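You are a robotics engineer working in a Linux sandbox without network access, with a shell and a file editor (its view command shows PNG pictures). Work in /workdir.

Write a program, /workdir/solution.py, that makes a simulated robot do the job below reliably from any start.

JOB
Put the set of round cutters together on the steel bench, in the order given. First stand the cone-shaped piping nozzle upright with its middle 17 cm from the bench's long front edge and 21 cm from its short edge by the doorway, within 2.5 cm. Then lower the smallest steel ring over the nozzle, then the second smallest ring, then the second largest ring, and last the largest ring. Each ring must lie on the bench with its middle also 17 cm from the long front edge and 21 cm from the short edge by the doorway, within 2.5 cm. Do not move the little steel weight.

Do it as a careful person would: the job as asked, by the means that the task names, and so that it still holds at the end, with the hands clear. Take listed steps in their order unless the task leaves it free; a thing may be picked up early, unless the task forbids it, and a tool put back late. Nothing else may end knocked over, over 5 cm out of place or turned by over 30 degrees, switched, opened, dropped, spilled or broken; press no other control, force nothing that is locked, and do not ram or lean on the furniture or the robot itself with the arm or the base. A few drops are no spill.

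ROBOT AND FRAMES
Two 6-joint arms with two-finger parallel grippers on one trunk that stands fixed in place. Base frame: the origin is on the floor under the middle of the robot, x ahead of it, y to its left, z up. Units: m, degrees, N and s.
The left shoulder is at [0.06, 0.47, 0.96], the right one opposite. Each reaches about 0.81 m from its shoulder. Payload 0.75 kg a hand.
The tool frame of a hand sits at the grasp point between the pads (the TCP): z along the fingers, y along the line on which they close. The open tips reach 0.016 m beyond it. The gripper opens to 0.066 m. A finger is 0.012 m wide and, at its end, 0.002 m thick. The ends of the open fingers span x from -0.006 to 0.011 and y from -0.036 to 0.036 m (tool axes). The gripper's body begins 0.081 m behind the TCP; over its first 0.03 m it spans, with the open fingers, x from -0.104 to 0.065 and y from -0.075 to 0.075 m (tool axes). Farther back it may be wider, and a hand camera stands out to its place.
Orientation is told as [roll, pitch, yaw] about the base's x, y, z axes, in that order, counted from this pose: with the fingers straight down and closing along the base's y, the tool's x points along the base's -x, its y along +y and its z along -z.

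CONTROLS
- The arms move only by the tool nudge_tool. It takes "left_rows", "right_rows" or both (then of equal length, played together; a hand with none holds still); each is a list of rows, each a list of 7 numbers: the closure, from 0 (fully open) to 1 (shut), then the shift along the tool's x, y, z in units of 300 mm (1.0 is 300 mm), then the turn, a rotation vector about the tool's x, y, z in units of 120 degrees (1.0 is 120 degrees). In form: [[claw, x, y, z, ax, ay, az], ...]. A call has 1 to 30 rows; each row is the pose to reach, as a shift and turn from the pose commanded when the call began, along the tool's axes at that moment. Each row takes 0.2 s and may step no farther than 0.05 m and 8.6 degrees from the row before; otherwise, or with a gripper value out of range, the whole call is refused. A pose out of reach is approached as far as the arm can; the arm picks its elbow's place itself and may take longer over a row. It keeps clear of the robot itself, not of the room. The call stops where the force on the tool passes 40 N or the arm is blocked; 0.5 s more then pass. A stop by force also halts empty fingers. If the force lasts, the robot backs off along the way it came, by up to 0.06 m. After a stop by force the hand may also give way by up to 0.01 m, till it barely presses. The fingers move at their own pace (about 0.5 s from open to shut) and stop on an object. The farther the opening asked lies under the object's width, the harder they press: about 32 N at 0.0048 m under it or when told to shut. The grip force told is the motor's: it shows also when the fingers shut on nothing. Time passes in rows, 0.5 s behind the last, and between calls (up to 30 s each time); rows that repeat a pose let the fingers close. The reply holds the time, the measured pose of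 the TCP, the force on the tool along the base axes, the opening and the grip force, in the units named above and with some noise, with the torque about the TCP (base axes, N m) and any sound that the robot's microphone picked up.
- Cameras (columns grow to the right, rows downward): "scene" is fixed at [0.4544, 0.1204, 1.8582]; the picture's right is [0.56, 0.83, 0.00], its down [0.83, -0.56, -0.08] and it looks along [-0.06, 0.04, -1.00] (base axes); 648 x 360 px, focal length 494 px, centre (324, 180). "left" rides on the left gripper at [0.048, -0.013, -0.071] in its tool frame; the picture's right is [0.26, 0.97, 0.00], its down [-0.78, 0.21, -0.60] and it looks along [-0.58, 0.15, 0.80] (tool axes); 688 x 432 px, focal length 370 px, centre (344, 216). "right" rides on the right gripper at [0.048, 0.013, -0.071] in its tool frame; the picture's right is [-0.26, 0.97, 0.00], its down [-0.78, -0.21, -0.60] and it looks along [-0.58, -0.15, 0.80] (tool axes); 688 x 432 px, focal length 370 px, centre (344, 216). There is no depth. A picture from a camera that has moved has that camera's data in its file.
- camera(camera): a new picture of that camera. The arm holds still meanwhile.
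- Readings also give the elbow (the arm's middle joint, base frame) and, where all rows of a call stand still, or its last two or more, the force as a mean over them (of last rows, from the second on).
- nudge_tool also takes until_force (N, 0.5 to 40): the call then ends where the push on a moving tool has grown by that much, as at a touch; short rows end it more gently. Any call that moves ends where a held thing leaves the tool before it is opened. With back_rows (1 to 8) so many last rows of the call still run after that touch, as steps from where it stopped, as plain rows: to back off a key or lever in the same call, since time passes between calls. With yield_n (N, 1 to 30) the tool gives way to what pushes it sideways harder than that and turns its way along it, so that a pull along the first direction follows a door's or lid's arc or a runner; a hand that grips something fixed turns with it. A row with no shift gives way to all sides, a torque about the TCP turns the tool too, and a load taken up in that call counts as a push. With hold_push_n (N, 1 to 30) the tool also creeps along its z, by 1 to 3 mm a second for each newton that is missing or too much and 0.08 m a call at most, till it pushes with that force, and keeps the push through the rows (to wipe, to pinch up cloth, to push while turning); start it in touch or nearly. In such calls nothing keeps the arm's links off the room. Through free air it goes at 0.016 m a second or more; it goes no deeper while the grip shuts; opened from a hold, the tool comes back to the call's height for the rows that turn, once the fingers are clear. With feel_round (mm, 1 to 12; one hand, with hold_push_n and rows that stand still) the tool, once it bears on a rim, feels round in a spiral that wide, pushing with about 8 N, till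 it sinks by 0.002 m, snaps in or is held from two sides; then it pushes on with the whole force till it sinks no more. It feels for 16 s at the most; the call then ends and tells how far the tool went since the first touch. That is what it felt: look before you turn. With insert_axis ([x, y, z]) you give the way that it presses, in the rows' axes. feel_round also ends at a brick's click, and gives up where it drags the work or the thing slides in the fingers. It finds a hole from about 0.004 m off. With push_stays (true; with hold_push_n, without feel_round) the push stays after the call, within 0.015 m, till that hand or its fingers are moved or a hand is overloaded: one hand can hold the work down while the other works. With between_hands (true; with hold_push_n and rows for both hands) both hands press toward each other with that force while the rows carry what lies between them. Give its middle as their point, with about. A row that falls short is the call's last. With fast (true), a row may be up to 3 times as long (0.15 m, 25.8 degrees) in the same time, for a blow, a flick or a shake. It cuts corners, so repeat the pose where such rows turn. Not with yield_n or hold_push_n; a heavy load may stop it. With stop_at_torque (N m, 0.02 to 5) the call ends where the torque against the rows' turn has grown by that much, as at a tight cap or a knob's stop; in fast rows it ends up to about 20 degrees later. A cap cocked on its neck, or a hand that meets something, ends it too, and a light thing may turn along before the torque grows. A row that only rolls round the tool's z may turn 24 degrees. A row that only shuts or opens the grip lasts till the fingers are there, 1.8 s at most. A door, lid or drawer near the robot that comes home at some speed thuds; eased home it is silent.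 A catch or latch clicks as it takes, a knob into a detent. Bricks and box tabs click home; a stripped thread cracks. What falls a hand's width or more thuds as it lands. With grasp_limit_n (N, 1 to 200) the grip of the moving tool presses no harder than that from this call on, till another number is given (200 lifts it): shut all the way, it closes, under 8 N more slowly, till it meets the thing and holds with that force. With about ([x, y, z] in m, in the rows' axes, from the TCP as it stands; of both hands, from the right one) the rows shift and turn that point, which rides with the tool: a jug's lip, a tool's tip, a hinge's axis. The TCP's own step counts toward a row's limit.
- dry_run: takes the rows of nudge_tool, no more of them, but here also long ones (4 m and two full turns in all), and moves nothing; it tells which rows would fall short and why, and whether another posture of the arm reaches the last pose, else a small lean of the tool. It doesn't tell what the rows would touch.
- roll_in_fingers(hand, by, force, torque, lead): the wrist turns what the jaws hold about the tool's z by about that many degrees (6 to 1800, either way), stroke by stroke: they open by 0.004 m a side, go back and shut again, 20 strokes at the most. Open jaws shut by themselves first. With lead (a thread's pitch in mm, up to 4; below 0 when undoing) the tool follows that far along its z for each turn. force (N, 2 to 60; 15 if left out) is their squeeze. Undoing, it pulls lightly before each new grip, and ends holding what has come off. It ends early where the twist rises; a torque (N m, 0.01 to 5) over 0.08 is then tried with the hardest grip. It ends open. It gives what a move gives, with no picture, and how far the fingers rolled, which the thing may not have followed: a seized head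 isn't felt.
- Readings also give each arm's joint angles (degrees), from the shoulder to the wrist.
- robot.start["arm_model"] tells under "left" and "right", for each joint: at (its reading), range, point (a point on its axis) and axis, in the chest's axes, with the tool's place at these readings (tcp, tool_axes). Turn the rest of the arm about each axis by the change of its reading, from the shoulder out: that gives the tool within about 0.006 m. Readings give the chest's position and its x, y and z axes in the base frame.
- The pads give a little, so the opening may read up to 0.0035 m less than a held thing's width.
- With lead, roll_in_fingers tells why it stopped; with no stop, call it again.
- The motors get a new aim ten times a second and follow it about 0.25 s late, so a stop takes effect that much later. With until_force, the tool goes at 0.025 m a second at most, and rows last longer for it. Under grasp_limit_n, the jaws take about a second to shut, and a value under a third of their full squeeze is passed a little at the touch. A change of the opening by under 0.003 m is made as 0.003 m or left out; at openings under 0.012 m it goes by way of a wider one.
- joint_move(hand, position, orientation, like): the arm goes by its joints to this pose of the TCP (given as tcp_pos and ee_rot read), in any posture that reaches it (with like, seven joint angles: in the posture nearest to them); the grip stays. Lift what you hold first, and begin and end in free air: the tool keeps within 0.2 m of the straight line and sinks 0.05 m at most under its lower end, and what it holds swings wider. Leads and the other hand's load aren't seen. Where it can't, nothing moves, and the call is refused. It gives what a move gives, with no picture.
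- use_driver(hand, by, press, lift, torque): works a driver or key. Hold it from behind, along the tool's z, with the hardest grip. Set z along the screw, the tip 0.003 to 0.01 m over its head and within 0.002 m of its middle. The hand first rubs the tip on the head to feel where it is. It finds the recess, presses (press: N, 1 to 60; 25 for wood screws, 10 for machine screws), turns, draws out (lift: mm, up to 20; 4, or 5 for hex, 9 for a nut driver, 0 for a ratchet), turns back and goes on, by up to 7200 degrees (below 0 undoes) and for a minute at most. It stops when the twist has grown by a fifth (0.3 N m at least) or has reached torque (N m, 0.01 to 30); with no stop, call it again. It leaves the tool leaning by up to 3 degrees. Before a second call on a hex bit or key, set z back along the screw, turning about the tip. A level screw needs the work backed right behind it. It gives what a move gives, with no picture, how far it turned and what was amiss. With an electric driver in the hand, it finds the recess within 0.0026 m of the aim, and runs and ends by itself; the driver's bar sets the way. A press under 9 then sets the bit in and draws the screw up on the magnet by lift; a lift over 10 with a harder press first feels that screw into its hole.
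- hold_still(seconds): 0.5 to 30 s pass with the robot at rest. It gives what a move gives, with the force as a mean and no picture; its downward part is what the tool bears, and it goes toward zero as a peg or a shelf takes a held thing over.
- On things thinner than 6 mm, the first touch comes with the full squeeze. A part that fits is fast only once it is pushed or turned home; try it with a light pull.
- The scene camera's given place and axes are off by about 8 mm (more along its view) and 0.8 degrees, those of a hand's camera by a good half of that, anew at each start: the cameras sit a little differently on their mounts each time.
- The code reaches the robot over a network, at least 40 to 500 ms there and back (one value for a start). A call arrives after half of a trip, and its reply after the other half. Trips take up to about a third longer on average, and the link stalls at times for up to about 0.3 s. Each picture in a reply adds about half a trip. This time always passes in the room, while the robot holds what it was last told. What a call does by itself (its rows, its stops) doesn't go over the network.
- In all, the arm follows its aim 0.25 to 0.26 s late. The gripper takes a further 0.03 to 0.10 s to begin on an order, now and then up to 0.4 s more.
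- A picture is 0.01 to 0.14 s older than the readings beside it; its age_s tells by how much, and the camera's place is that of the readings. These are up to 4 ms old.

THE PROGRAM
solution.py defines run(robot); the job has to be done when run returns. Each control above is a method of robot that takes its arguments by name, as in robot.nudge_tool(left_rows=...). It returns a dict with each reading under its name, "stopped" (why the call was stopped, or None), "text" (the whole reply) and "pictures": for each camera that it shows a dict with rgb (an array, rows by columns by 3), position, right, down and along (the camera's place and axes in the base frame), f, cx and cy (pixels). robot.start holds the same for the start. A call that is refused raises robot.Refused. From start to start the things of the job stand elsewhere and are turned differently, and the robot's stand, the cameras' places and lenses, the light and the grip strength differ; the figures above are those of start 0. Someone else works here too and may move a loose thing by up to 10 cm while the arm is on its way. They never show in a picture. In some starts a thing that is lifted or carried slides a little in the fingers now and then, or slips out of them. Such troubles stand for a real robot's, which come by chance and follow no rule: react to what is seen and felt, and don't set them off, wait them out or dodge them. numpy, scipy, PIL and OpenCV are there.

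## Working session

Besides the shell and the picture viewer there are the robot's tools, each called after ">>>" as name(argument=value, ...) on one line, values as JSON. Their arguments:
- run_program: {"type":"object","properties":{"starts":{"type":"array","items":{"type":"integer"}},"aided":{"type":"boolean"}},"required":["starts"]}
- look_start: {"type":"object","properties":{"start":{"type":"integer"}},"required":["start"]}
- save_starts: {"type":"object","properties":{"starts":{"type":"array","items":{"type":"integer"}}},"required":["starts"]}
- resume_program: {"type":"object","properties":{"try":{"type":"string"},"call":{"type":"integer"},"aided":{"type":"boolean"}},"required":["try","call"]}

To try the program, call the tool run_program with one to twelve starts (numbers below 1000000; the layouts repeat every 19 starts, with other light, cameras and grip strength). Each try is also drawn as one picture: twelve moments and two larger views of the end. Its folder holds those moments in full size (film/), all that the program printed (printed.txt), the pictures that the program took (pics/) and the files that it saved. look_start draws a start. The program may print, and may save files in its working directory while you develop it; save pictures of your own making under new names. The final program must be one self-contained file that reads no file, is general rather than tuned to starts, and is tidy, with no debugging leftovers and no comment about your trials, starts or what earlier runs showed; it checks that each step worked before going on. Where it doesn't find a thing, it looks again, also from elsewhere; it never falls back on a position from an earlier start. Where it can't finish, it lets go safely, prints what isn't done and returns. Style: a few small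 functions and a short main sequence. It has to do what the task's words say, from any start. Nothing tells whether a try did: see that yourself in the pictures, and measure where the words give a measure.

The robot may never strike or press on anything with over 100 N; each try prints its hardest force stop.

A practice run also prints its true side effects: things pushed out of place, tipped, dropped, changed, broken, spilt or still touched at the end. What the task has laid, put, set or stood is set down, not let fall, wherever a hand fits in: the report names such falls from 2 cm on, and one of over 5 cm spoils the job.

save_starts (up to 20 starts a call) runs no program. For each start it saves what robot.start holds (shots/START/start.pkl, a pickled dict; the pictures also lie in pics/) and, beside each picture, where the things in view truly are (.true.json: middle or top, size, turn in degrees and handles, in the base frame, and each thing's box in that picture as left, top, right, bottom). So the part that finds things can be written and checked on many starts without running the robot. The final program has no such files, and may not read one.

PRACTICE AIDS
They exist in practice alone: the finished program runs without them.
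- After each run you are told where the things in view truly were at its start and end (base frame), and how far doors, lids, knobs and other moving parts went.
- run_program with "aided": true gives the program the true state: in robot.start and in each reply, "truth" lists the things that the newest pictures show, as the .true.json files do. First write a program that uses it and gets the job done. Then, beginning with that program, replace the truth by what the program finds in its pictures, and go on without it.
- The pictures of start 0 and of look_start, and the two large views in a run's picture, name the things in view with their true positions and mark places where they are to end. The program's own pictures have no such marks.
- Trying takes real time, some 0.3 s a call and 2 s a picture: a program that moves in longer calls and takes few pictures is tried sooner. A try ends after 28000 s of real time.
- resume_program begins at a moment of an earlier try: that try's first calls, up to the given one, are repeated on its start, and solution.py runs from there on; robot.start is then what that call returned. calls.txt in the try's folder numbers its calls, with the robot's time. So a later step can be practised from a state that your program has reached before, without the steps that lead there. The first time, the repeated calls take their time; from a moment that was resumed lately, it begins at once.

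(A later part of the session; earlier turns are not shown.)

```bash
cd /workdir && cat src/c_arm.py src/d_scene.py
```

```text
# ---------------------------------------------------------------- the arms

def hand_axes(yaw, tilt):
    """Tool axes with the fingers leaning by tilt toward the heading yaw; a tilt below 0 turns the camera's side up."""
    return yawed(yaw) @ pitched(-tilt) @ TOOL_DOWN


def between(start, end, pace):
    """Poses from start to end, at most pace and a few degrees apart."""
    gap = start.gap_to(end)
    count = int(np.ceil(max(np.linalg.norm(gap[:3]) / pace, np.linalg.norm(gap[3:]) / (2.8 * pace), 1e-6)))
    return [start.moved(gap[:3] * share, gap[3:] * share) for share in np.arange(1, count + 1) / count]


def aloft(pose):
    """The pose drawn back along the fingers till it is above all that stands on the bench."""
    return pose @ Pose([0, 0, max(0, BENCH_Z + 0.125 - pose.place[2]) / min(pose.axes[2, 2], -0.3)])


class Arm:
    """One arm: its model, its readings, and moves that allow for its soft joints."""
    UPPER, FORE, HAND, SPAN = 0.306, 0.300, 0.200, 0.066
    BODY = [box((-22, 22), (-76, 76), (-96, -72)), box((40, 62), (-26, 26), (-92, -71)),
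            box((-112, -20), (-24, 24), (-135, -86)), box((-35, 40), (-40, 40), (-200, -96))]
    # Degrees that a joint rests beyond its command after rising and after falling: at no reach, and more per metre.
    RISEN = np.array([[-0.1, -0.3, 0.0, -0.12, -0.1, -0.1], [0, 1.4, 0, 0, 0, 0]])
    FALLEN = np.array([[0.1, 0.15, 0.55, 0.12, 0.25, 0.1], [0, 4.5, 0, 0, 0, 0]])

    def __init__(self, robot, side):
        self.robot, self.side, self.reading = robot, side, robot.start
        chest = Pose(robot.start['chest position'], np.array(robot.start['chest axes']).T)
        self.shoulder = chest.carry(robot.start['arm_model'][side]['point'][1])
        self.claw, self.aim, self.adrift = 0.0, self.told, True
        # What the pictures tell of the readings' errors: the hand's twist, the camera's seat, the offset from the scene picture.
        self.twist, self.seat, self.offset = np.zeros(3), Pose(np.zeros(3)), np.zeros(3)

    def read(self, name):
        return np.array(self.reading[f'{self.side}_{name}'], float)

    @property
    def opening(self):
        return float(self.read('opening'))

    @property
    def told(self):
        """The tool's pose as the motors tell it."""
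        return Pose(self.read('tcp_pos'), Rotation.from_euler('xyz', self.read('ee_rot'), degrees=True).as_matrix() @ TOOL_DOWN)

    @property
    def tool(self):
        return self.twisted(self.told, 1)

    def heading(self, place):
        return bearing(place - self.shoulder)

    def twisted(self, pose, sense):
        return pose.moved(0, sense * yawed(self.heading(pose.place)) @ self.twist)

    def posture(self, pose):
        """The six joint angles for a pose, or for the nearest one that the arm stretches to."""
        wrist = pose.place - self.HAND * pose.axes[:, 2] - self.shoulder
        far = np.linalg.norm(wrist)
        rise, raised, bent = np.degrees(np.arccos(np.clip(
            [wrist[2] / far, (far ** 2 + self.UPPER ** 2 - self.FORE ** 2) / (2 * far * self.UPPER),
             (far ** 2 - self.UPPER ** 2 - self.FORE ** 2) / (2 * self.UPPER * self.FORE)], -1, 1)))
        hand = (yawed(bearing(wrist)) @ pitched(rise - raised + bent)).T @ pose.axes
        return np.array([bearing(wrist), rise - raised, bent, bearing(hand[:, 2]), lean(hand), bearing(hand[2] * [-1, 1, 1])])

    def chain(self, joints):
        """The places of the elbow and the wrist, and the tool's pose, at these joint angles."""
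        upper = Pose(self.shoulder, yawed(joints[0]) @ pitched(joints[1]))
        elbow = upper @ Pose(self.UPPER * UP, pitched(joints[2]))
        wrist = elbow @ Pose(self.FORE * UP, yawed(joints[3]) @ pitched(joints[4]) @ yawed(joints[5]))
        return elbow.place, wrist.place, wrist @ Pose(self.HAND * UP)

    def strain(self, *poses):
        """How awkward the worst of these poses is for the arm; out of reach it is infinite."""
        worst = 0
        for pose in poses:
            _, _, elbow, forearm, wrist, roll = self.posture(pose.moved(self.offset))
            ease = min(1, (elbow - 16) / 32, (140 - elbow) / 10, (90 - abs(forearm)) / 30,
                       (120 - wrist) / 15, (wrist - 15) / 15, (168 - abs(roll)) / 6)
            if ease < 0:
                return np.inf
            worst = max(worst, 6 * (1 - ease) ** 2 + (lean(-pose.axes) / 45) ** 2 + (forearm / 50) ** 2 + (roll / 400) ** 2)
        return worst

    def send(self, aims):
        """Command a row for each pose."""
        rows = [[self.claw, *(self.aim.local(aim.place) / 0.3).tolist(),
                 *(np.degrees(turn_between(self.aim.axes, aim.axes) @ self.aim.axes) / 120).tolist()] for aim in aims]
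        self.reading = self.robot.nudge_tool(**{f'{self.side}_rows': rows})
        self.aim = aims[-1]
        if self.reading['stopped']:
            self.aim, self.adrift = self.told, True
            raise Trouble(f'the {self.side} arm {self.reading["stopped"]}')

    def move(self, *poses, pace=0.025):
        """Go straight from pose to pose, leading each joint by what friction holds it back."""
        here, joints, aims = self.told, self.posture(self.told), [self.aim]
        lag = joints - self.posture(self.aim)
        for pose in poses:
            for here in between(here, self.twisted(pose, -1), pace):
                wanted, reach = self.posture(here), np.array([1, apart(here.place, self.shoulder)])
                if np.abs(wanted - joints).max() > 90:
                    raise Trouble(f'the {self.side} wrist does not turn that far')
                risen, fallen = reach @ self.RISEN, reach @ self.FALLEN
                driven = np.abs(wanted - joints) > [0.04, 0.12, 0.06, 0.06, 0.06, 0.1]
                lag[driven] = np.where(wanted > joints, lag.clip(risen - 0.7, risen), lag.clip(fallen, fallen + 0.7))[driven]
                joints[driven] = wanted[driven]
                aims += between(aims[-1], self.chain(joints - lag)[2], 0.048)
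            aims += aims[-1:] * 2
        for first in range(1, len(aims), 30):
            self.send(aims[first:first + 30])

    def settle(self, pose, within=0.0015, pace=0.015):
        """Go to a pose and correct till the tool is there."""
        for _ in range(4):
            self.move(pose, pace=pace)
            miss = np.linalg.norm((pose.place - self.tool.place) * [1, 1, 0.6])
            if miss < within:
                return
        if miss > 0.005:
            raise Trouble(f'something is in the way of the {self.side} hand')

    def turning(self, start, end):
        """Poses that lead to the end without the wrist taking a short cut through its stop."""
        first, last = self.posture(start), self.posture(end)
        count = int(abs(last[5] - first[5]) / 100) + 1
        return [self.chain(first + (last - first) * k / count)[2] for k in range(1, count)] + [end]

    def travel(self, pose):
        """Go to a pose, passing high over the bench."""
        self.move(aloft(self.tool), *self.turning(aloft(self.tool), aloft(pose)), pose, pace=0.04)

    def park(self):
        """Go to the side of the robot, clear of the bench and of the scene camera's view."""
        place = self.shoulder * [1, 0.96, 1] + [0.18, 0, 0.13]
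        pose = Pose(place, hand_axes(self.heading(place), 0))
        if np.linalg.norm(self.tool.place - place) > 0.04 and self.reading is not self.robot.start:
            self.travel(pose)
        if self.adrift:
            self.reading = self.robot.joint_move(hand=self.side, position=place.tolist(), orientation=[0, 0, self.heading(place)],
                                                 like=list(self.robot.start[f'{self.side}_joint angles']))
            self.adrift = bool(self.reading['stopped'])
            self.aim = self.told if self.adrift else pose

    def grip(self, opening):
        """Open or shut the fingers on the spot."""
        self.claw = float(np.clip(1 - opening / self.SPAN, 0, 1))
        self.send([self.aim] * 4)

    def links(self):
        """Convex bodies that cover the arm."""
        elbow, wrist, _ = self.chain(self.posture(self.told))
        cube = box((-45, 45), (-45, 45), (-45, 45))
        limbs = [np.vstack([cube + elbow, cube + end]) for end in (self.shoulder, wrist)]
        return limbs + [self.tool.carry(part) for part in self.BODY + Fingers(self.opening).both(Fingers.SOLID)]

    def calibrate(self, picture):
        """Find how the hand's camera sits, from the open fingers in its picture."""
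        seen = find(View(picture), Fingers(self.SPAN), self.told, (0.004, 0.005, 0.01, 0.01))
        self.seat = seen.pose.inverse() @ self.told

    def look(self):
        """A new picture from the hand, with the fingers left out."""
        view = View(self.robot.camera(camera=self.side)['pictures'][self.side], self.tool @ self.seat @ self.told.inverse())
        for finger in Fingers(self.opening).both(Fingers.SOLID):
            view.block(self.tool.carry(finger), 4)
        return view

    def level_by(self, pose):
        """Correct the hand's twist by a thing that stands level; tells that thing's corrected pose."""
        in_hand = self.tool.inverse() @ pose
        twist = self.twist + righting(pose.axes) @ yawed(self.heading(self.tool.place))
        if np.linalg.norm(twist) < np.radians(LEVEL):
            self.twist = twist
        return self.tool @ in_hand


# ---------------------------------------------------------------- the bench from above

def bench_grid(frame, xs, ys):
    return frame.carry(np.dstack([*np.meshgrid(xs, ys, indexing='ij'), np.zeros((len(xs), len(ys)))]))


def peaks(scores, size, count):
    """The cells of the highest local maxima."""
    cells = np.argwhere(scores == ndimage.maximum_filter(scores, size, mode='wrap'))
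    return [tuple(cell) for cell in cells[np.argsort(-scores[tuple(cells.T)])[:count]]]


def pattern_of(shape, lean):
    """How a shape shows from above, leaning so many cells per metre of height, as layers and a window."""
    cells = np.dstack(np.mgrid[-32:33, -32:33]) @ [1, 1j] + 1e-6
    slices = [(cells - lean * (level - 0.015), (np.interp(level, shape.levels, shape.radii) - shape.wall / 2) / CELL)
              for level in np.linspace(0, shape.height, 9)]
    gaps = np.array([abs(offsets) - radius for offsets, radius in slices])
    ways = np.array([(offsets / abs(offsets)) ** 2 for offsets, _ in slices])
    outside, inside = gaps.min(0), 1 / (1 + np.exp(gaps.min(0)))
    if shape in RINGS:
        edges = np.exp(-gaps[-1] ** 2 / 3) * ways[-1] + 0.6 * np.exp(-gaps[0] ** 2 / 3) * ways[0]
        wall, window = (outside < 0) & (gaps.max(0) > 0), outside < 5
        shine, shade = (0.5 - gaps[-1] ** 2 / 1.5) * np.exp(-gaps[-1] ** 2 / 1.5), -0.2 * (wall + inside)
    else:
        edges = 0.6 * np.exp(-outside ** 2 / 3) * np.take_along_axis(ways, gaps.argmin(0)[None], 0)[0]
        wall, window = 2 * inside, outside < 8
        shine, shade = 0 * inside, -0.15 / (1 + np.exp(outside / 2 - 1)) + (0.3 if shape is WEIGHT else -0.1) * inside
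    layers = [edges.real, edges.imag, np.maximum(abs(edges), 0.4 * wall) / 2, shine, shade]
    return np.float32(np.dstack(layers) * window[..., None]), np.float32(window)


class Overhead:
    """The scene picture laid flat, as layers: edge directions, edge strength, bright lines and shade."""

    def __init__(self, view):
        self.view, self.grid = view, bench_grid(Pose([0.086, -0.664, BENCH_Z]), np.arange(464) * CELL, np.arange(764) * CELL)
        pixels = view.pixels(self.grid + 0.015 * UP).astype(np.float32)
        grey = np.log(np.float32(view.rgb).mean(2) + 8)
        grey = cv2.remap(grey, pixels, None, cv2.INTER_CUBIC, borderMode=cv2.BORDER_REPLICATE)
        self.seen = view.sample(view.clear, pixels) > 0
        by_x, by_y = np.gradient(cv2.GaussianBlur(grey, (0, 0), 0.6))
        (xx, xy), yy = np.gradient(by_x), np.gradient(by_y, axis=1)
        edges = (by_x + 1j * by_y) ** 2 + (xx - yy + 2j * xy) * (xx + yy)
        noise = 30 * np.percentile(abs(edges)[self.seen], 30) + 1e-6
        edges /= abs(edges) + noise
        shade = cv2.GaussianBlur(grey, (0, 0), 1) - (cv2.medianBlur(np.uint8(45 * grey), 61) + 0.5) / 45
        layers = [edges.real, edges.imag, abs(edges) / 2, -np.tanh((xx + yy) / np.sqrt(noise)) / 2, 0.4 * np.tanh(10 * shade)]
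        self.layers = np.float32(np.dstack(layers) * self.seen[..., None])

    def likeness(self, shape):
        """How much each place looks like the shape standing there."""
        scores = np.zeros(self.seen.shape)
        for row, column in 50 * np.argwhere(self.seen[32:-32, 32:-32].reshape(8, 50, 14, 50).any((1, 3))):
            ray = self.grid[row + 57, column + 57] - self.view.camera.place
            pattern, window = pattern_of(shape, -ray[:2] @ [1, 1j] / ray[2] / CELL)
            tile = self.layers[row:row + 114, column:column + 114]
            match = sum(cv2.matchTemplate(tile[..., k], pattern[..., k], cv2.TM_CCORR) for k in range(5))
            power = cv2.matchTemplate((tile ** 2).sum(2), window, cv2.TM_CCORR)
            whole = (pattern ** 2).sum(2)
            shown = cv2.matchTemplate(np.float32(self.seen[row:row + 114, column:column + 114]), whole, cv2.TM_CCORR)
            scores[row + 32:row + 82, column + 32:column + 82] = match / np.sqrt((power + 3) * (0.7 * shown + 0.3 * whole.sum()))
        return scores

    def keep(self, cells):
        """Leave out all but these cells."""
        self.seen &= cells
        self.layers *= self.seen[..., None]

    def leave_out(self, shape, place):
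        ray = place - self.view.camera.place
        for level in (-0.015, shape.height - 0.015):
            self.keep(np.linalg.norm(self.grid - place + level * (ray / ray[2] - UP), axis=2) > shape.radius + 0.004)

    def clutter(self, spread):
        return cv2.GaussianBlur(2 * self.layers[..., 2], (0, 0), spread / CELL)

    def rings(self, rings):
        """The places of those of the rings that are seen, each on a spot of its own, the surest first."""
        if not rings:
            return {}
        scores = np.array([self.likeness(ring) * self.seen for ring in rings])
        spots = [np.s_[row - 6:row + 7, column - 6:column + 7] for row, column in peaks(scores.max(0), 35, 6)]
        table = np.array([[score[spot].max(initial=0) for spot in spots] for score in scores])
        pairs = sorted(zip(*linear_sum_assignment(table, maximize=True)), key=lambda pair: -table[pair])
        return {rings[k]: self.grid[spots[at]][peaks(scores[k][spots[at]], 1, 1)[0]] for k, at in pairs if table[k, at] > 0.36}

    def nearest(self, shape, place):
        """Where the shape most likely stands, close to a place."""
        scores = self.likeness(shape) - (np.linalg.norm(self.grid - place, axis=2) / 0.08) ** 2
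        return self.grid[np.unravel_index(scores.argmax(), scores.shape)]

    def small_things(self):
        """The places of small lone things, the most like the nozzle first."""
        nozzle, weight = self.likeness(NOZZLE), self.likeness(WEIGHT)
        scores = (np.maximum(nozzle, weight) - np.maximum(self.clutter(0.035) - 0.2, 0)) * self.seen
        cells = [cell for cell in peaks(scores, 21, 5) if scores[cell] > 0.38]
        return [self.grid[cell] for cell in sorted(cells, key=lambda cell: 0.5 * weight[cell] - nozzle[cell] - scores[cell] / 2)]

    def free_places(self):
        room = ndimage.distance_transform_edt(self.seen & (self.clutter(0.004) < 0.3)) * CELL
        return self.grid[::15, ::15][room[::15, ::15] > 0.045]


def level_slopes(view, grid):
    """The slopes of brightness and of tint along a grid's two directions, and what of the grid is in sight."""
    pixels = view.pixels(grid)
    colours = np.log(view.sample(np.float32(view.rgb), pixels) + 8)
    seen = cv2.erode(view.sample(view.clear, pixels), np.ones((5, 5))) > 0
    slopes = []
    for layer, blur in ((colours.mean(2), 0.6), (colours[..., 0] - colours[..., 2], 1.0)):
        by_x, by_y = np.gradient(cv2.GaussianBlur(layer, (0, 0), blur))
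        size = np.hypot(by_x, by_y)
        slopes.append(seen * (by_x + 1j * by_y) / np.hypot(size, 4 * np.percentile(size[seen], 30) + 0.01))
    return np.complex64(np.dstack(slopes)), np.float32(seen)


def first_lines(slopes, seen):
    """For a line from each cell along its row: how surely it is a long edge with no other close inside it."""
    def along(cells):
        return cv2.blur(cells, (130, 1), anchor=(0, 0), borderType=cv2.BORDER_CONSTANT)
    strength = np.abs(cv2.blur(slopes, (15, 1))).max(2)
    crest = strength >= cv2.dilate(strength, np.ones((3, 1)))
    edge = cv2.dilate(np.clip(4 * strength - 1, 0, 1) * crest, np.ones((3, 1)))
    support = along(edge * seen) / (along(seen) + 0.1)
    sure = np.clip((support - 0.35) / 0.3, 0, 1)
    return sure - np.roll(cv2.dilate(sure, np.ones((50, 1)), anchor=(0, 0)), -4, 0) + support


def corner_at(view, places, yaw):
    """The best corner whose short edge runs at this yaw: near the robot, and with these places on it."""
    frame, steps = Pose(np.median(places, axis=0), yawed(yaw)), np.arange(-0.45, 0.35, 0.0025)
    grid = bench_grid(frame, steps, steps)
    slopes, seen = level_slopes(view, grid)
    front, side = first_lines(slopes.real, seen), first_lines(slopes.imag.swapaxes(0, 1), seen.T).T
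    lines = 0.7 * np.minimum(front, side) + 0.15 * (front + side)
    held = sum(np.outer(steps < x, steps < y) for x, y, _ in frame.local(places))
    scores = lines + 0.2 * held - np.hypot(grid[..., 0], grid[..., 1])
    cell = np.unravel_index(scores.argmax(), scores.shape)
    return scores[cell] * (lines[cell] > 1), yaw, Pose(grid[cell], frame.axes)


def find_corner(view):
    """The near corner of the bench that the rings lie on, with x along the short edge and y along the front edge."""
    places = np.array(list(Overhead(view).rings(RINGS).values()))
    if not len(places):
        raise Trouble('no ring is seen from above')
    _, yaw, _ = max(corner_at(view, places, yaw) for yaw in np.arange(-134, 45, 2))
    score, _, corner = max(corner_at(view, places, yaw + change) for change in np.arange(-2, 2.1, 0.5))
    if score <= 0:
        raise Trouble("the bench's corner is not seen")
    return corner


def find_bowl(view, corner):
    """The place of the mixing bowl, or None."""
    guesses = bench_grid(corner, [0.2, 0.45], [0.2, 0.45]).reshape(-1, 3)
    seen = max((find(view, BOWL, Pose(guess), (0.08, 0.001, 0.01, 0.01), 3) for guess in guesses),
               key=lambda sighting: sighting.score)
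    return seen.pose.place if seen.score > 0.1 else None


class Survey:
    """What lies where on the bench, given the things that have been put together."""

    def __init__(self, view, corner, placed):
        top = Overhead(view)
        top.keep((corner.local(top.grid)[..., :2] > 0.008).all(2))
        self.goal, self.placed = corner.carry([FROM_FRONT, FROM_SIDE, 0]), list(placed)
        self.nest = top.nearest(placed[-1], self.goal) if placed else self.goal
        self.things = [(shape, self.nest) for shape in placed]
        bowl = find_bowl(view, corner)
        self.things += [] if bowl is None else [(BOWL, bowl)]
        for shape, place in self.things:
            top.leave_out(shape, place)
        self.rings = top.rings([ring for ring in RINGS if ring not in placed])
        for ring, place in self.rings.items():
            top.leave_out(ring, place)
        self.small = top.small_things()
        self.things += list(self.rings.items()) + [(NOZZLE, place) for place in self.small]
        free = [place for place in top.free_places() if 0.09 < apart(place, self.goal) < 0.18]
        self.free = free[::len(free) // 10 + 1]

    def places_of(self, shape):
        """Where a shape may be, the likeliest place first."""
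        return self.small if shape is NOZZLE else [self.rings[shape]] if shape in self.rings else []

    def in_way_of(self, shape):
        """A loose ring that leaves no room for a shape at the nest, or None."""
        return next((ring for ring, place in self.rings.items()
                     if ring is not shape and apart(place, self.nest) < ring.radius + shape.radius + 0.012), None)

    def others(self, shape, start, nest=True):
        """All things but the one that lies at the start, with or without those of the nest."""
        return [(other, place) for other, place in self.things
                if (nest if place is self.nest else other is not shape or apart(place, start) > 0.03)]
```

```bash
cd /workdir && cat src/e_plan.py
```

```text
# ---------------------------------------------------------------- planning

def is_wide(shape):
    """Rings too wide for the hand are pinched by their wall."""
    return 2 * shape.radius > Arm.SPAN - 0.006


def gape(shape):
    """How far the fingers open to take a shape."""
    return 0.028 if is_wide(shape) else min(Arm.SPAN, 2 * shape.radius + 0.018)


def hold_of(shape, tilt, side):
    """The pose of a gripped thing in the tool's axes."""
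    axes = hand_axes(0, tilt)
    if is_wide(shape):
        return Pose([0, side * (shape.radius - shape.wall / 2), shape.height - 0.008] - axes @ [0.004, 0, 0.016], axes).inverse()
    return Pose(0.02 * UP - axes @ [0.004, 0, 0.009], axes).inverse()


def holding(hold, pose, axes):
    """The tool pose, near these axes, that has a held thing at a pose, whatever its spin."""
    trim = np.cross((axes @ hold.axes)[:, 2], pose.axes[:, 2])
    axes = turn(trim * (np.linalg.norm(trim) < 0.22)) @ axes
    return Pose(pose.place - axes @ hold.place, axes)


def hover(place, axes):
    """A tool pose from which the hand's camera sees a place on the bench well."""
    pose = Pose(place + 0.015 * UP, axes) @ Pose([0.03, 0, -0.09])
    return pose.moved(UP * max(0, place[2] + 0.085 - pose.place[2]))


def hand_parts(opening):
    return np.array(Arm.BODY + [part for finger in Fingers.BOXES for part in Fingers(opening).both(finger)])


def clearance(tool, parts, points):
    """How near the hand comes to any of the points; the fingertips may come nearer to the bench than its body."""
    local = tool.local(points)[:, None]
    gaps = np.maximum(np.maximum(parts.min(1) - local, local - parts.max(1)), 0)
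    heights = tool.carry(parts)[..., 2].min(1) - BENCH_Z
    return min(np.sqrt((gaps ** 2).sum(2).min()), heights[:len(Arm.BODY)].min() - 0.004, heights.min() + 0.012)


def stances(arms, shape, pose, things):
    """For each arm, tilt and side of the grip: the hand's ways to hold a thing at a pose, as (strain, spin, axes)."""
    points = np.vstack([other.skin(Pose(place)) for other, place in things if apart(place, pose.place) < 0.25] + [UP])
    parts, place = hand_parts(gape(shape)), np.r_[shape.middle(pose)[:2], BENCH_Z]
    leaning = Pose(pose.place, turn(-righting(pose.axes)))
    frames = [leaning @ Pose(np.zeros(3), yawed(bearing(pose.axes[:, 2]) + yaw)) for yaw in range(0, 360, 10)]
    ways = {}
    for tilt, side in itertools.product(range(-140, 141, 5), (1, -1) if is_wide(shape) else (0,)):
        grip = hold_of(shape, tilt, side).inverse()
        tools = [frame @ grip for frame in frames]
        for arm, tool in itertools.product(arms, [tool for tool in tools if tool.axes[2, 0] < 0.72 and tool.axes[2, 2] < -0.49]):
            strain = arm.strain(tool.moved(0.05 * UP), aloft(tool), aloft(hover(place, tool.axes)))
            if strain < np.inf:
                strain += 12 * max(0, 1 - clearance(tool, parts, points) / 0.016) ** 2
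                ways.setdefault((arm, tilt, side), []).append((strain, arm.posture(tool) @ [1, 0, 0, 0, 0, -1], tool.axes))
    return {way: sorted(choices, key=lambda choice: choice[0])[:8] for way, choices in ways.items()}


def blindness(arm, tilt, side):
    """How badly the hand's camera sees the nest through a ring that is held in this way."""
    return min(12, (max(0, tilt + (20 if side else 10)) / 10) ** 2) + 0.6 * (side == {'left': -1, 'right': 1}[arm.side])


class Plan:
    """The easiest way to carry a shape from one pose to another in one grip; a fallen thing may be stood up aslant."""

    def __init__(self, shape, start, taking, end, putting, nests):
        self.shape, self.start, self.end, self.nests, self.strain = shape, start, end, nests, np.inf
        slants = (0, 20, -20) if lean(start.axes) > 60 > lean(end.axes) else (0,)
        for ((arm, tilt, side), takes), slant in itertools.product(taking.items(), slants):
            extra = blindness(arm, tilt, side) * (nests and shape in RINGS) + abs(slant) / 10
            for take, put in itertools.product(takes, putting.get((arm, tilt + slant, side), [])):
                strain = take[0] + put[0] + extra + ((take[1] - put[1]) / 120) ** 2
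                if strain < self.strain and abs(take[1] - put[1]) < 170:
                    self.strain, self.arm, self.hold = strain, arm, hold_of(shape, tilt, side)
                    self.taking, self.putting = take[2], put[2]


def stopovers(arms, survey, shape, start):
    """Poses in which a thing may be put down on its way: upright, or if it has fallen also with its foot away from an arm."""
    poses = [Pose(place) for place in survey.free]
    if lean(start.axes) > 60:
        poses += [shape.resting(place, lean(start.axes), arm.heading(place) + 180) for place in survey.free[::2] for arm in arms]
    return poses


def plan_move(arms, survey, shape, start, aside):
    """A plan that takes a thing to the nest, or to a free place if it is to go aside or has to change grips there."""
    things, nest = survey.others(shape, start.place), Pose(survey.nest)
    taking = stances(arms, shape, start, things)
    putting = stances(arms, shape, nest, survey.others(shape, start.place, nest=False))
    direct = Plan(shape, start, taking, nest, putting, True)
    choices = [(np.inf if aside else direct.strain, direct)]
    for stop in stopovers(arms, survey, shape, start) if taking and choices[0][0] > 8 else []:
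        there = stances(arms, shape, stop, things)
        first, second = Plan(shape, start, taking, stop, there, False), Plan(shape, stop, there, nest, putting, True)
        choices.append((first.strain + second.strain + 2 + 5 * apart(start.place, stop.place), first))
    cost, plan = min(choices, key=lambda choice: choice[0])
    if cost == np.inf:
        raise Trouble(f'the {shape.name} is out of reach')
    return plan
```

```bash
cd /workdir && cat src/f_job.py exp/debug.py vw.py vz.py
```

```text
# ---------------------------------------------------------------- looking with the hand

# How far off a guess may be: metres level and upward, and degrees of lean.
ANYWHERE, ROUGH, NEAR, CLOSE, BESIDE = (0.03, 0.006, 10), (0.016, 0.007, 3), (0.007, 0.004, 2), (0.003, 0.003, 1.5), (0.003, 0.0005, 0.1)
HELD, SLID = (0.003, 0.003, 3), (0.008, 0.008, 10)


def sighting(view, shape, guess, doubt):
    return find(view, shape, guess, (*doubt, 20 if shape is NOZZLE else 0.01))


def sight(view, shape, guess, doubt, share=0.15):
    """The pose of a shape near a guess, or None if the picture does not show it there."""
    seen = sighting(view, shape, guess, doubt)
    plain = seen.support > (0.4 if shape is NOZZLE else 0.43) and seen.share > share
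    return seen.pose if plain and abs(seen.pose.place[2] - guess.place[2]) < 0.002 + 2 * doubt[1] else None


def is_weight(view, pose):
    """Whether what was taken for the nozzle looks more like the weight."""
    place = NOZZLE.middle(pose) * [1, 1, 0] + UP * NOZZLE.skin(pose)[:, 2].min()
    return sighting(view, WEIGHT, Pose(place), NEAR).support > sighting(view, NOZZLE, pose, CLOSE).support


def seek(view, shape, place):
    """The pose of a shape about a place, however it has come to lie, or None."""
    guesses = [Pose(place), Pose(place + 0.028 * UP * (shape in RINGS))]
    guesses += [shape.resting(place, leaning, heading) for leaning in shape.leanings for heading in range(0, 360, 30)]
    best = max((sighting(view, shape, guess, ANYWHERE) for guess in guesses), key=lambda seen: seen.score)
    return best.pose if best.support > 0.5 and best.share > 0.5 else None


def views_of(arm, place, axes):
    """Pictures of a place on the bench, from one side and then from another."""
    for shift in ([0, 0, 0], [0.012, 0.025, -0.04]):
        arm.travel(hover(place, axes) @ Pose(shift))
        yield arm.look()


def inspect(arm, shape, expected, axes):
    """Find a shape where it is expected or near there; tells its pose as the arm has it, or None."""
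    guess = expected.moved(arm.offset)
    place = np.r_[shape.middle(guess)[:2], BENCH_Z + arm.offset[2]]
    for view in views_of(arm, place, axes):
        pose = sight(view, shape, guess, ROUGH, 0.5) or seek(view, shape, place)
        if pose and not (shape is NOZZLE and is_weight(view, pose)):
            return arm.level_by(pose)
    return None


def read_nest(arm, placed, place, axes):
    """Look at the things that were put together; tells the pose of each one that is there, from the outermost in."""
    best = {}
    for view in views_of(arm, place + arm.offset, axes):
        found, pose = {}, Pose(place + arm.offset)
        for shape in placed[::-1]:
            pose = sight(view, shape, pose, BESIDE if found else ROUGH, 0.15 if found else 0.5)
            if pose is None:
                break
            found[shape] = pose
            view.screens.append((shape, pose))
        if len(found) > len(best):
            outer = found[placed[-1]]
            correction = arm.level_by(outer) @ outer.inverse()
            best = {shape: correction @ pose for shape, pose in found.items()}
        if len(best) == len(placed):
            break
    return best


# ---------------------------------------------------------------- handling

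class Carry:
    """One thing on its way in one hand."""
    OVER_RINGS, OVER_TIP = 0.04, NOZZLE.height + 0.012

    def __init__(self, plan, others):
        self.plan, self.arm, self.shape, self.hold = plan, plan.arm, plan.shape, plan.hold
        self.origin, self.height = None, self.OVER_RINGS
        if any(other is NOZZLE and off_path(place, plan.start.place, plan.end.place) < plan.shape.radius + 0.02
               for other, place in others):
            self.height = self.OVER_TIP

    @property
    def pose(self):
        return self.arm.tool @ self.hold

    def at(self, pose, height=0.0, axes=None):
        """The tool pose that has the thing so high over a pose."""
        return holding(self.hold, pose.moved(height * UP), self.plan.putting if axes is None else axes)

    def grasp(self, pose):
        """The tool pose that grips the thing at a pose, with the fingertips off the bench."""
        tool = self.at(pose, 0, self.plan.taking)
        room = tool.carry(hand_parts(gape(self.shape)))[..., 2].min() - self.shape.skin(pose)[:, 2].min()
        return tool.moved(UP * max(0, 0.001 - room))

    def take(self, pose):
        """Grip the thing that was seen at a pose, and lift it."""
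        arm, shape = self.arm, self.shape
        arm.grip(gape(shape))
        arm.travel(self.grasp(pose) @ Pose([0, 0, -0.045]))
        arm.settle(self.grasp(pose) @ Pose([0, 0, -0.03]), within=0.003)
        pose = sight(arm.look(), shape, pose, CLOSE)
        if pose is None:
            raise Trouble(f'the {shape.name} is no longer where it was')
        pose = arm.level_by(pose)
        arm.settle(self.grasp(pose), within=0.002)
        arm.grip(0)
        if not self.gripped():
            raise Trouble(f'the fingers did not get the {shape.name}')
        self.origin, self.hold = pose, arm.tool.inverse() @ pose
        arm.move(arm.tool.moved(self.height * UP), pace=0.015)

    def gripped(self):
        """Whether the fingers stand as far apart as the thing is thick."""
        width = 2 * self.shape.radius
        least, most = (0.0005, 0.007) if is_wide(self.shape) else (min(width - 0.008, width * 0.8 - 0.01), width + 0.003)
        return least < self.arm.opening < most

    def check(self):
        """See how the thing sits in the fingers; tells the picture."""
        view = self.arm.look()
        pose = self.gripped() and (sight(view, self.shape, self.pose, HELD) or sight(view, self.shape, self.pose, SLID))
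        if not pose:
            raise Trouble(f'the {self.shape.name} is not seen in the hand')
        self.hold = self.arm.tool.inverse() @ pose
        view.screens.append((self.shape, pose))
        return view

    def set_down(self, pose):
        """Carry the thing to a pose and set it on the bench."""
        self.arm.move(self.at(pose, self.height))
        self.check()
        self.arm.settle(self.at(pose, 0.012), within=0.002)
        self.touch_down()

    def touch_down(self):
        """Sink straight down till the bench bears the thing."""
        start = self.arm.tool
        for _ in range(8):
            level = self.arm.tool.place[2]
            self.arm.move(start.moved(UP * (level - start.place[2] - 0.005)), pace=0.005)
            if level - self.arm.tool.place[2] < 0.002:
                return
        raise Trouble(f'the {self.shape.name} finds no support')

    def lower_over(self, found):
        """Carry a ring over the nozzle's tip and lower it round the things that were found in the nest."""
        arm, (inner, nest) = self.arm, next(iter(found.items()))
        group = Group([(shape, nest.inverse() @ pose) for shape, pose in found.items()])
        short = Pose(nest.place + (self.shape.radius + 0.025) * unit(self.origin.place - nest.place))
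        arm.move(self.at(short, self.OVER_RINGS))
        self.check()
        arm.settle(self.at(short, self.OVER_TIP), within=0.003)
        arm.move(self.at(nest, self.OVER_TIP), pace=0.015)
        play = self.shape.radius - inner.radius
        for count in range(9):
            nest = sight(self.check(), group, nest, CLOSE if count else NEAR, 0.1)
            if nest is None:
                raise Trouble(f'the nest is not seen through the {self.shape.name}')
            foot = nest.inverse() @ self.pose
            aside, over = np.hypot(*foot.place[:2]), foot.place[2] - inner.height
            if lean(foot.axes) > 13:
                raise Trouble(f'the {self.shape.name} has turned in the fingers')
            if over < -0.005 and aside < play and lean(foot.axes) < 6:
                break
            if aside < 0.3 * play and over < 0.011:
                arm.move(self.at(nest, 0.02), pace=0.006)
            else:
                arm.settle(self.at(nest, max(0.037, min(foot.place[2], 0.05) * (aside > 0.012))), within=0.001)
        else:
            raise Trouble(f'the {self.shape.name} does not go over the {inner.name}')
        arm.settle(self.at(nest, 0.011), within=0.002, pace=0.006)
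        if not is_wide(self.shape):
            self.touch_down()

    def put_away(self):
        """Set the thing where it came from, or aside if it did not stand there, as long as the fingers have it."""
        if self.origin and self.gripped():
            pose, axes = (self.origin, self.plan.taking) if self.plan.nests else (self.plan.end.moved(self.arm.offset), None)
            self.arm.move(self.arm.tool.moved(UP * max(0, self.OVER_TIP + pose.place[2] - self.pose.place[2])),
                          self.at(pose, self.OVER_TIP, axes), self.at(pose, 0.02, axes), pace=0.015)
            self.touch_down()

    def let_go(self):
        self.arm.grip(max(self.arm.opening, 0.014 if is_wide(self.shape) else gape(self.shape)))
        self.arm.move(self.arm.tool @ Pose([0, 0, -0.05]), pace=0.015)
        self.arm.grip(Arm.SPAN)


# ---------------------------------------------------------------- the job

class Job:
    """What has been put together so far, and where the other things were last seen or looked for in vain."""

    def __init__(self, robot):
        self.robot, self.corner, self.placed, self.plan = robot, None, [], None
        self.arms = [Arm(robot, side) for side in ('left', 'right')]
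        self.last, self.misses, self.slack = {}, [], 0.008
        for arm in self.arms:
            arm.calibrate(robot.start['pictures'][arm.side])

    def survey(self):
        """Park the arms and look at the bench from above."""
        for arm in self.arms:
            arm.park()
        view = View(self.robot.camera(camera='scene')['pictures']['scene'])
        for link in self.arms[0].links() + self.arms[1].links():
            view.block(link, 2)
        self.corner = self.corner or find_corner(view)
        return Survey(view, self.corner, self.placed)

    def lead(self, survey, shape):
        """The most likely place of a shape among those that were searched least."""
        last = self.last.get(shape, survey.goal)
        spots = survey.places_of(shape)
        near = [spot for spot in spots if apart(spot, last) < 0.12 or shape not in self.last]
        round_about = [last + yawed(yaw) @ [far, 0, 0] for far in (0.08, 0.18) for yaw in range(0, 360, 60)]
        places = near[:2] + [last] + spots + [place for place in round_about if (self.corner.local(place)[:2] > 0.02).all()]
        return min(places, key=lambda place: sum(apart(place, miss) < 0.015 for miss in self.misses))

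    def locate(self, survey, shape, aside):
        """Find a shape with a hand's camera; tells the plan for it and its pose as that arm has it."""
        expected = Pose(self.lead(survey, shape))
        self.misses.append(expected.place)
        for _ in range(3):
            on_nest = bool(self.placed) and apart(shape.middle(expected), survey.nest) < shape.radius + self.placed[-1].radius
            plan = plan_move(self.arms, survey, shape, expected, aside or on_nest)
            pose = inspect(plan.arm, shape, expected, plan.taking)
            if pose is None:
                break
            seen = pose.moved(-plan.arm.offset)
            self.last[shape] = np.r_[shape.middle(seen)[:2], BENCH_Z]
            if np.linalg.norm(seen.place - expected.place) < 0.022 and lean(expected.axes.T @ seen.axes) < LEVEL:
                self.misses.clear()
                plan.arm.offset = pose.place - expected.place
                return plan, pose
            expected = seen
        raise Trouble(f'the {shape.name} is not where it seemed to be')

    def check_nest(self, survey, plan):
        """See that all that was placed still lies together; tells the pose of each, from the outermost in."""
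        found = read_nest(plan.arm, self.placed, survey.nest, plan.putting)
        if not found:
            self.last[self.placed[-1]] = survey.nest
            raise Trouble(f'the {self.placed.pop().name} does not lie in its place')
        plan.arm.offset = found[self.placed[-1]].place - survey.nest
        return found

    def step(self):
        """Do the next thing that is to do; tells whether the job is done."""
        survey = self.survey()
        if self.placed == [NOZZLE] and apart(survey.nest, survey.goal) > self.slack:
            self.placed, self.slack = [], self.slack + 0.002
            return False
        if self.placed == ORDER:
            return len(self.check_nest(survey, self.plan)) == len(ORDER)
        due = ORDER[len(self.placed)]
        shape = survey.in_way_of(due) or due
        plan, pose = self.locate(survey, shape, shape is not due)
        self.plan = plan
        if shape is due and self.placed and apart(plan.start.place, survey.nest) < 0.012 and lean(pose.axes) < LEVEL \
                and plan.start.place[2] < BENCH_Z + 0.012:
            self.placed.append(shape)
            return False
        found = self.check_nest(survey, plan) if plan.nests and self.placed else None
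        carry = Carry(plan, survey.others(shape, plan.start.place, not plan.nests))
        try:
            carry.take(pose)
            if found:
                carry.lower_over(found)
            else:
                carry.set_down(plan.end.moved(plan.arm.offset))
        except Trouble:
            carry.put_away()
            raise
        finally:
            if carry.origin:
                self.last[shape] = np.r_[(shape.middle(carry.pose) - plan.arm.offset)[:2], BENCH_Z]
            carry.let_go()
        self.placed += [shape] * plan.nests
        return False


def run(robot):
    job, done = Job(robot), False
    for _ in range(16):
        try:
            done = job.step()
        except (Trouble, robot.Refused) as trouble:
            print(f'Trouble: {trouble}')
        if done:
            break
    for arm in job.arms:
        arm.park()
    print('Done.' if done else 'Not done.', 'Placed:', [shape.name for shape in job.placed])


# ---- development only
import pickle, time, sys
np.set_printoptions(precision=1,suppress=True,linewidth=200)
_S=dict(joints=[],n=0,log=[],scene=[],t=time.time(),truth={},f=None)
_find,_send,_move,_look,_run,_survey,_plan=find,Arm.send,Arm.move,Arm.look,run,Job.survey,plan_move
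_print=print
def _log(*a): _print(*a,file=_S['f'],flush=True)
def print(*a): _log(*a); _print(f"#{_S['n']}",*[str(x)[:150] for x in a])
def _nm(s): return getattr(s,'name',type(s).__name__)
def _by(k):
    f=sys._getframe(k)
    while f.f_code.co_name in('sight','sighting','<genexpr>','settle','travel','views_of'): f=f.f_back
    return f.f_code.co_name
def find(view,shape,guess,doubt,tries=8):
    r=_find(view,shape,guess,doubt,tries)
    if hasattr(view,'n'):
        g=guess.gap_to(r.pose); by=_by(2)
        if by!='seek' or r.support>.45: _log(f'   pic{view.n} {_nm(shape)} sup {r.support:.2f} share {r.share:.2f} d',g[:3]*1000,np.degrees(g[3:]),'lean %.0f'%lean(r.pose.axes),by)
        P=lambda p:(p.place,p.axes)
        _S['log'][view.n]['fits'].append(dict(shape=[(_nm(s),P(a)) for s,a in shape.parts] if isinstance(shape,Group) else _nm(shape),guess=P(guess),doubt=doubt,pose=P(r.pose),support=r.support,share=r.share,score=r.score,screens=[(_nm(s),P(a)) for s,a in view.screens],by=by))
        if isinstance(shape,Group):
            ft=r.pose.inverse()@view.screens[-1][1]; _log('      foot',ft.place@r.pose.axes.T*1000,'lean %.1f'%lean(ft.axes))
    return r
def _note(reading):
    for o in reading.get('truth') or []:
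        _S['truth']['r%d'%round(max(o['size'][:2])*1000) if o['name']=='pastry ring' else o['name']]=o
def look(self):
    v=_look(self); v.n=len(_S['log'])
    _S['log'].append(dict(rgb=cv2.imencode('.jpg',v.rgb,[1,98])[1] if 0 else cv2.imencode('.png',v.rgb)[1],camera=(v.camera.place,v.camera.axes),f=v.focal,centre=v.centre,tool=(self.tool.place,self.tool.axes),opening=self.opening,side=self.side,fits=[],truth=_S.get('last'),call=_S['n']))
    return v
def send(self,aims):
    try: _send(self,aims)
    except Trouble: _log('   STOP in',_by(3),self.reading['stopped'],self.read('wrist_force')); raise
    _note(self.reading)
def move(self,*poses,**k):
    q0=self.posture(self.told); o0=self.posture(self.aim)
    _move(self,*poses,**k); q=self.posture(self.told)
    _S['joints'].append(dict(side=self.side,q0=q0,o0=o0,q=q,o=self.posture(self.aim),w=self.posture(self.twisted(poses[-1],-1)),n=len(poses),by=sys._getframe(1).f_code.co_name,reach=apart(poses[-1].place,self.shoulder),claw=self.claw,F=self.read('wrist_force')))
    g=poses[-1].gap_to(self.tool); R=yawed(self.heading(poses[-1].place))
    _log(f" #{_S['n']} {self.side[0]} {_by(2)} z{(poses[-1].place[2]-BENCH_Z)*1000:.0f} err",g[:3]@R*1000,'%.1f'%np.degrees(np.linalg.norm(g[3:])),'F',(self.read('wrist_force')@R).round().astype(int),'o%.1f'%(self.opening*1000))
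def _surv(self):
    s=_survey(self); _S['job']=self
    _log('SURVEY goal',s.goal[:2]*1000,'nest off',(s.nest-s.goal)[:2]*1000,{r.name[:2]:(p[:2]*1000).round().astype(int).tolist() for r,p in s.rings.items()},[(p[:2]*1000).round().astype(int).tolist() for p in s.small],'t',int(time.time()-_S['t']),'call',_S['n'])
    return s
def plan_move(*a,**k):
    p=_plan(*a,**k); ax=p.hold.inverse().axes
    print('PLAN %s %s %+.0f s%.1f%s'%(p.shape.name[:6],p.arm.side[0],np.degrees(np.arctan2(ax[0,2],-ax[2,2])),p.strain,'' if p.nests else ' ASIDE')+(' lean %.0f>%.0f'%(lean(p.start.axes),lean(p.end.axes)) if lean(p.start.axes)>1 else ''))
    _log('   ',p.start.place*1000,p.end.place[:2]*1000,'offset',p.arm.offset*1000,'twist',np.degrees(p.arm.twist)); return p
Arm.send,Arm.move,Arm.look,Job.survey=send,move,look,_surv
def run(robot):
    _S['f']=open('log.txt','w'); robot0=robot
    class R:
        def __getattr__(self,k):
            a=getattr(robot0,k)
            if k not in('nudge_tool','camera','joint_move','hold_still'): return a
            def call(**kw):
                _S['n']+=1; r=a(**kw)
                if k=='camera':
                    _S['last']=r.get('truth'); _note(r)
                    if kw['camera']=='scene': _S['scene'].append(r['pictures']['scene'])
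                if k=='joint_move': _log('   joint_move',kw['hand'],r['stopped'],r[kw['hand']+'_joint angles'])
                return r
            return call
    try: _run(R())
    finally:
        pickle.dump(_S['log'],open('data.pkl','wb')); pickle.dump(_S['joints'],open('joints.pkl','wb'));  print('real',int(time.time()-_S['t']),'pics',len(_S['log']))
import sys,glob,pickle
from util import *
exec(''.join(open(f).read() for f in sorted(glob.glob('src/[a-f]_*.py'))))
SH={s.name:s for s in ORDER+[WEIGHT,BOWL]}
def shp(x): return SH[x] if isinstance(x,str) else Group([(SH[n],Pose(*p)) for n,p in x])
def view_of(d):
    pl,ax=d['camera']; v=View(dict(position=pl,right=ax[:,0],down=ax[:,1],along=ax[:,2],f=d['f'],cx=d['centre'][0]+.5,cy=d['centre'][1]+.5,rgb=cv2.imdecode(d['rgb'],1)))
    for f in Fingers(d['opening']).both(Fingers.SOLID): v.block(Pose(*d['tool']).carry(f),4)
    return v
def overlay(d,v=None,fits=None):
    v=v or view_of(d); im=v.rgb.copy()
    for k,f in enumerate(fits or d['fits']):
        v.screens=[(SH[n],Pose(*p)) for n,p in f['screens']]
        pts,px,n,w,vis=v.trace(shp(f['shape']),Pose(*f['pose']))
        for p,q in zip(px,vis): cv2.circle(im,tuple(int(x) for x in p+.5),1,[(0,255,0),(0,255,255),(255,255,0),(255,0,255),(255,255,255)][k%5] if q else (255,0,0),-1)
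    return im
def log(run): return pickle.load(open(glob.glob(f'runs/*{run}/data.pkl')[-1],'rb'))
if __name__=='__main__':
    L=log(sys.argv[1]); ims=[]
    for a in sys.argv[2:]:
        d=L[int(a.rstrip('r'))]; im=view_of(d).rgb.copy() if a.endswith('r') else overlay(d); cv2.putText(im,a,(5,20),0,.7,(255,255,0),2); ims.append(im)
    while len(ims)%2: ims.append(ims[0]*0)
    save('pics/a.png',np.vstack([np.hstack(ims[i:i+2]) for i in range(0,len(ims),2)]))
# zoomed crops of fits: RUN:idx[:fit] ...
from vw import *
ims=[]; C={}
for a in sys.argv[1:]:
    p=a.split(':'); L=C.setdefault(p[0],None) or log(p[0]); C[p[0]]=L; d=L[int(p[1])]; f=d['fits'][int(p[2]) if len(p)>2 else 0]; v=view_of(d)
    v.screens=[(SH[n],Pose(*q)) for n,q in f['screens']]
    pts,px,n,w,vis=v.trace(shp(f['shape']),Pose(*f['pose'])); c=(px.min(0)+px.max(0))/2; h=max(60,(px.max(0)-px.min(0)).max()*.65); s=170/h
    M=np.array([[s,0,170-s*c[0]],[0,s,170-s*c[1]]]); im=cv2.warpAffine(v.rgb,M,(340,340),flags=cv2.INTER_CUBIC); im=(255*(im/255.)**.7).astype(np.uint8); raw=im.copy()
    for q,k in zip(px,vis): cv2.circle(im,tuple(int(x+.5) for x in M@np.r_[q,1]),1,(0,255,0) if k else (255,0,0),-1)
    cv2.putText(raw,a[-12:],(5,20),0,.6,(255,255,0),2); ims.append(np.hstack([raw,im]))
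while len(ims)%2: ims.append(ims[0]*0)
save('pics/a.png',np.vstack([np.hstack(ims[i:i+2]) for i in range(0,len(ims),2)]))
```

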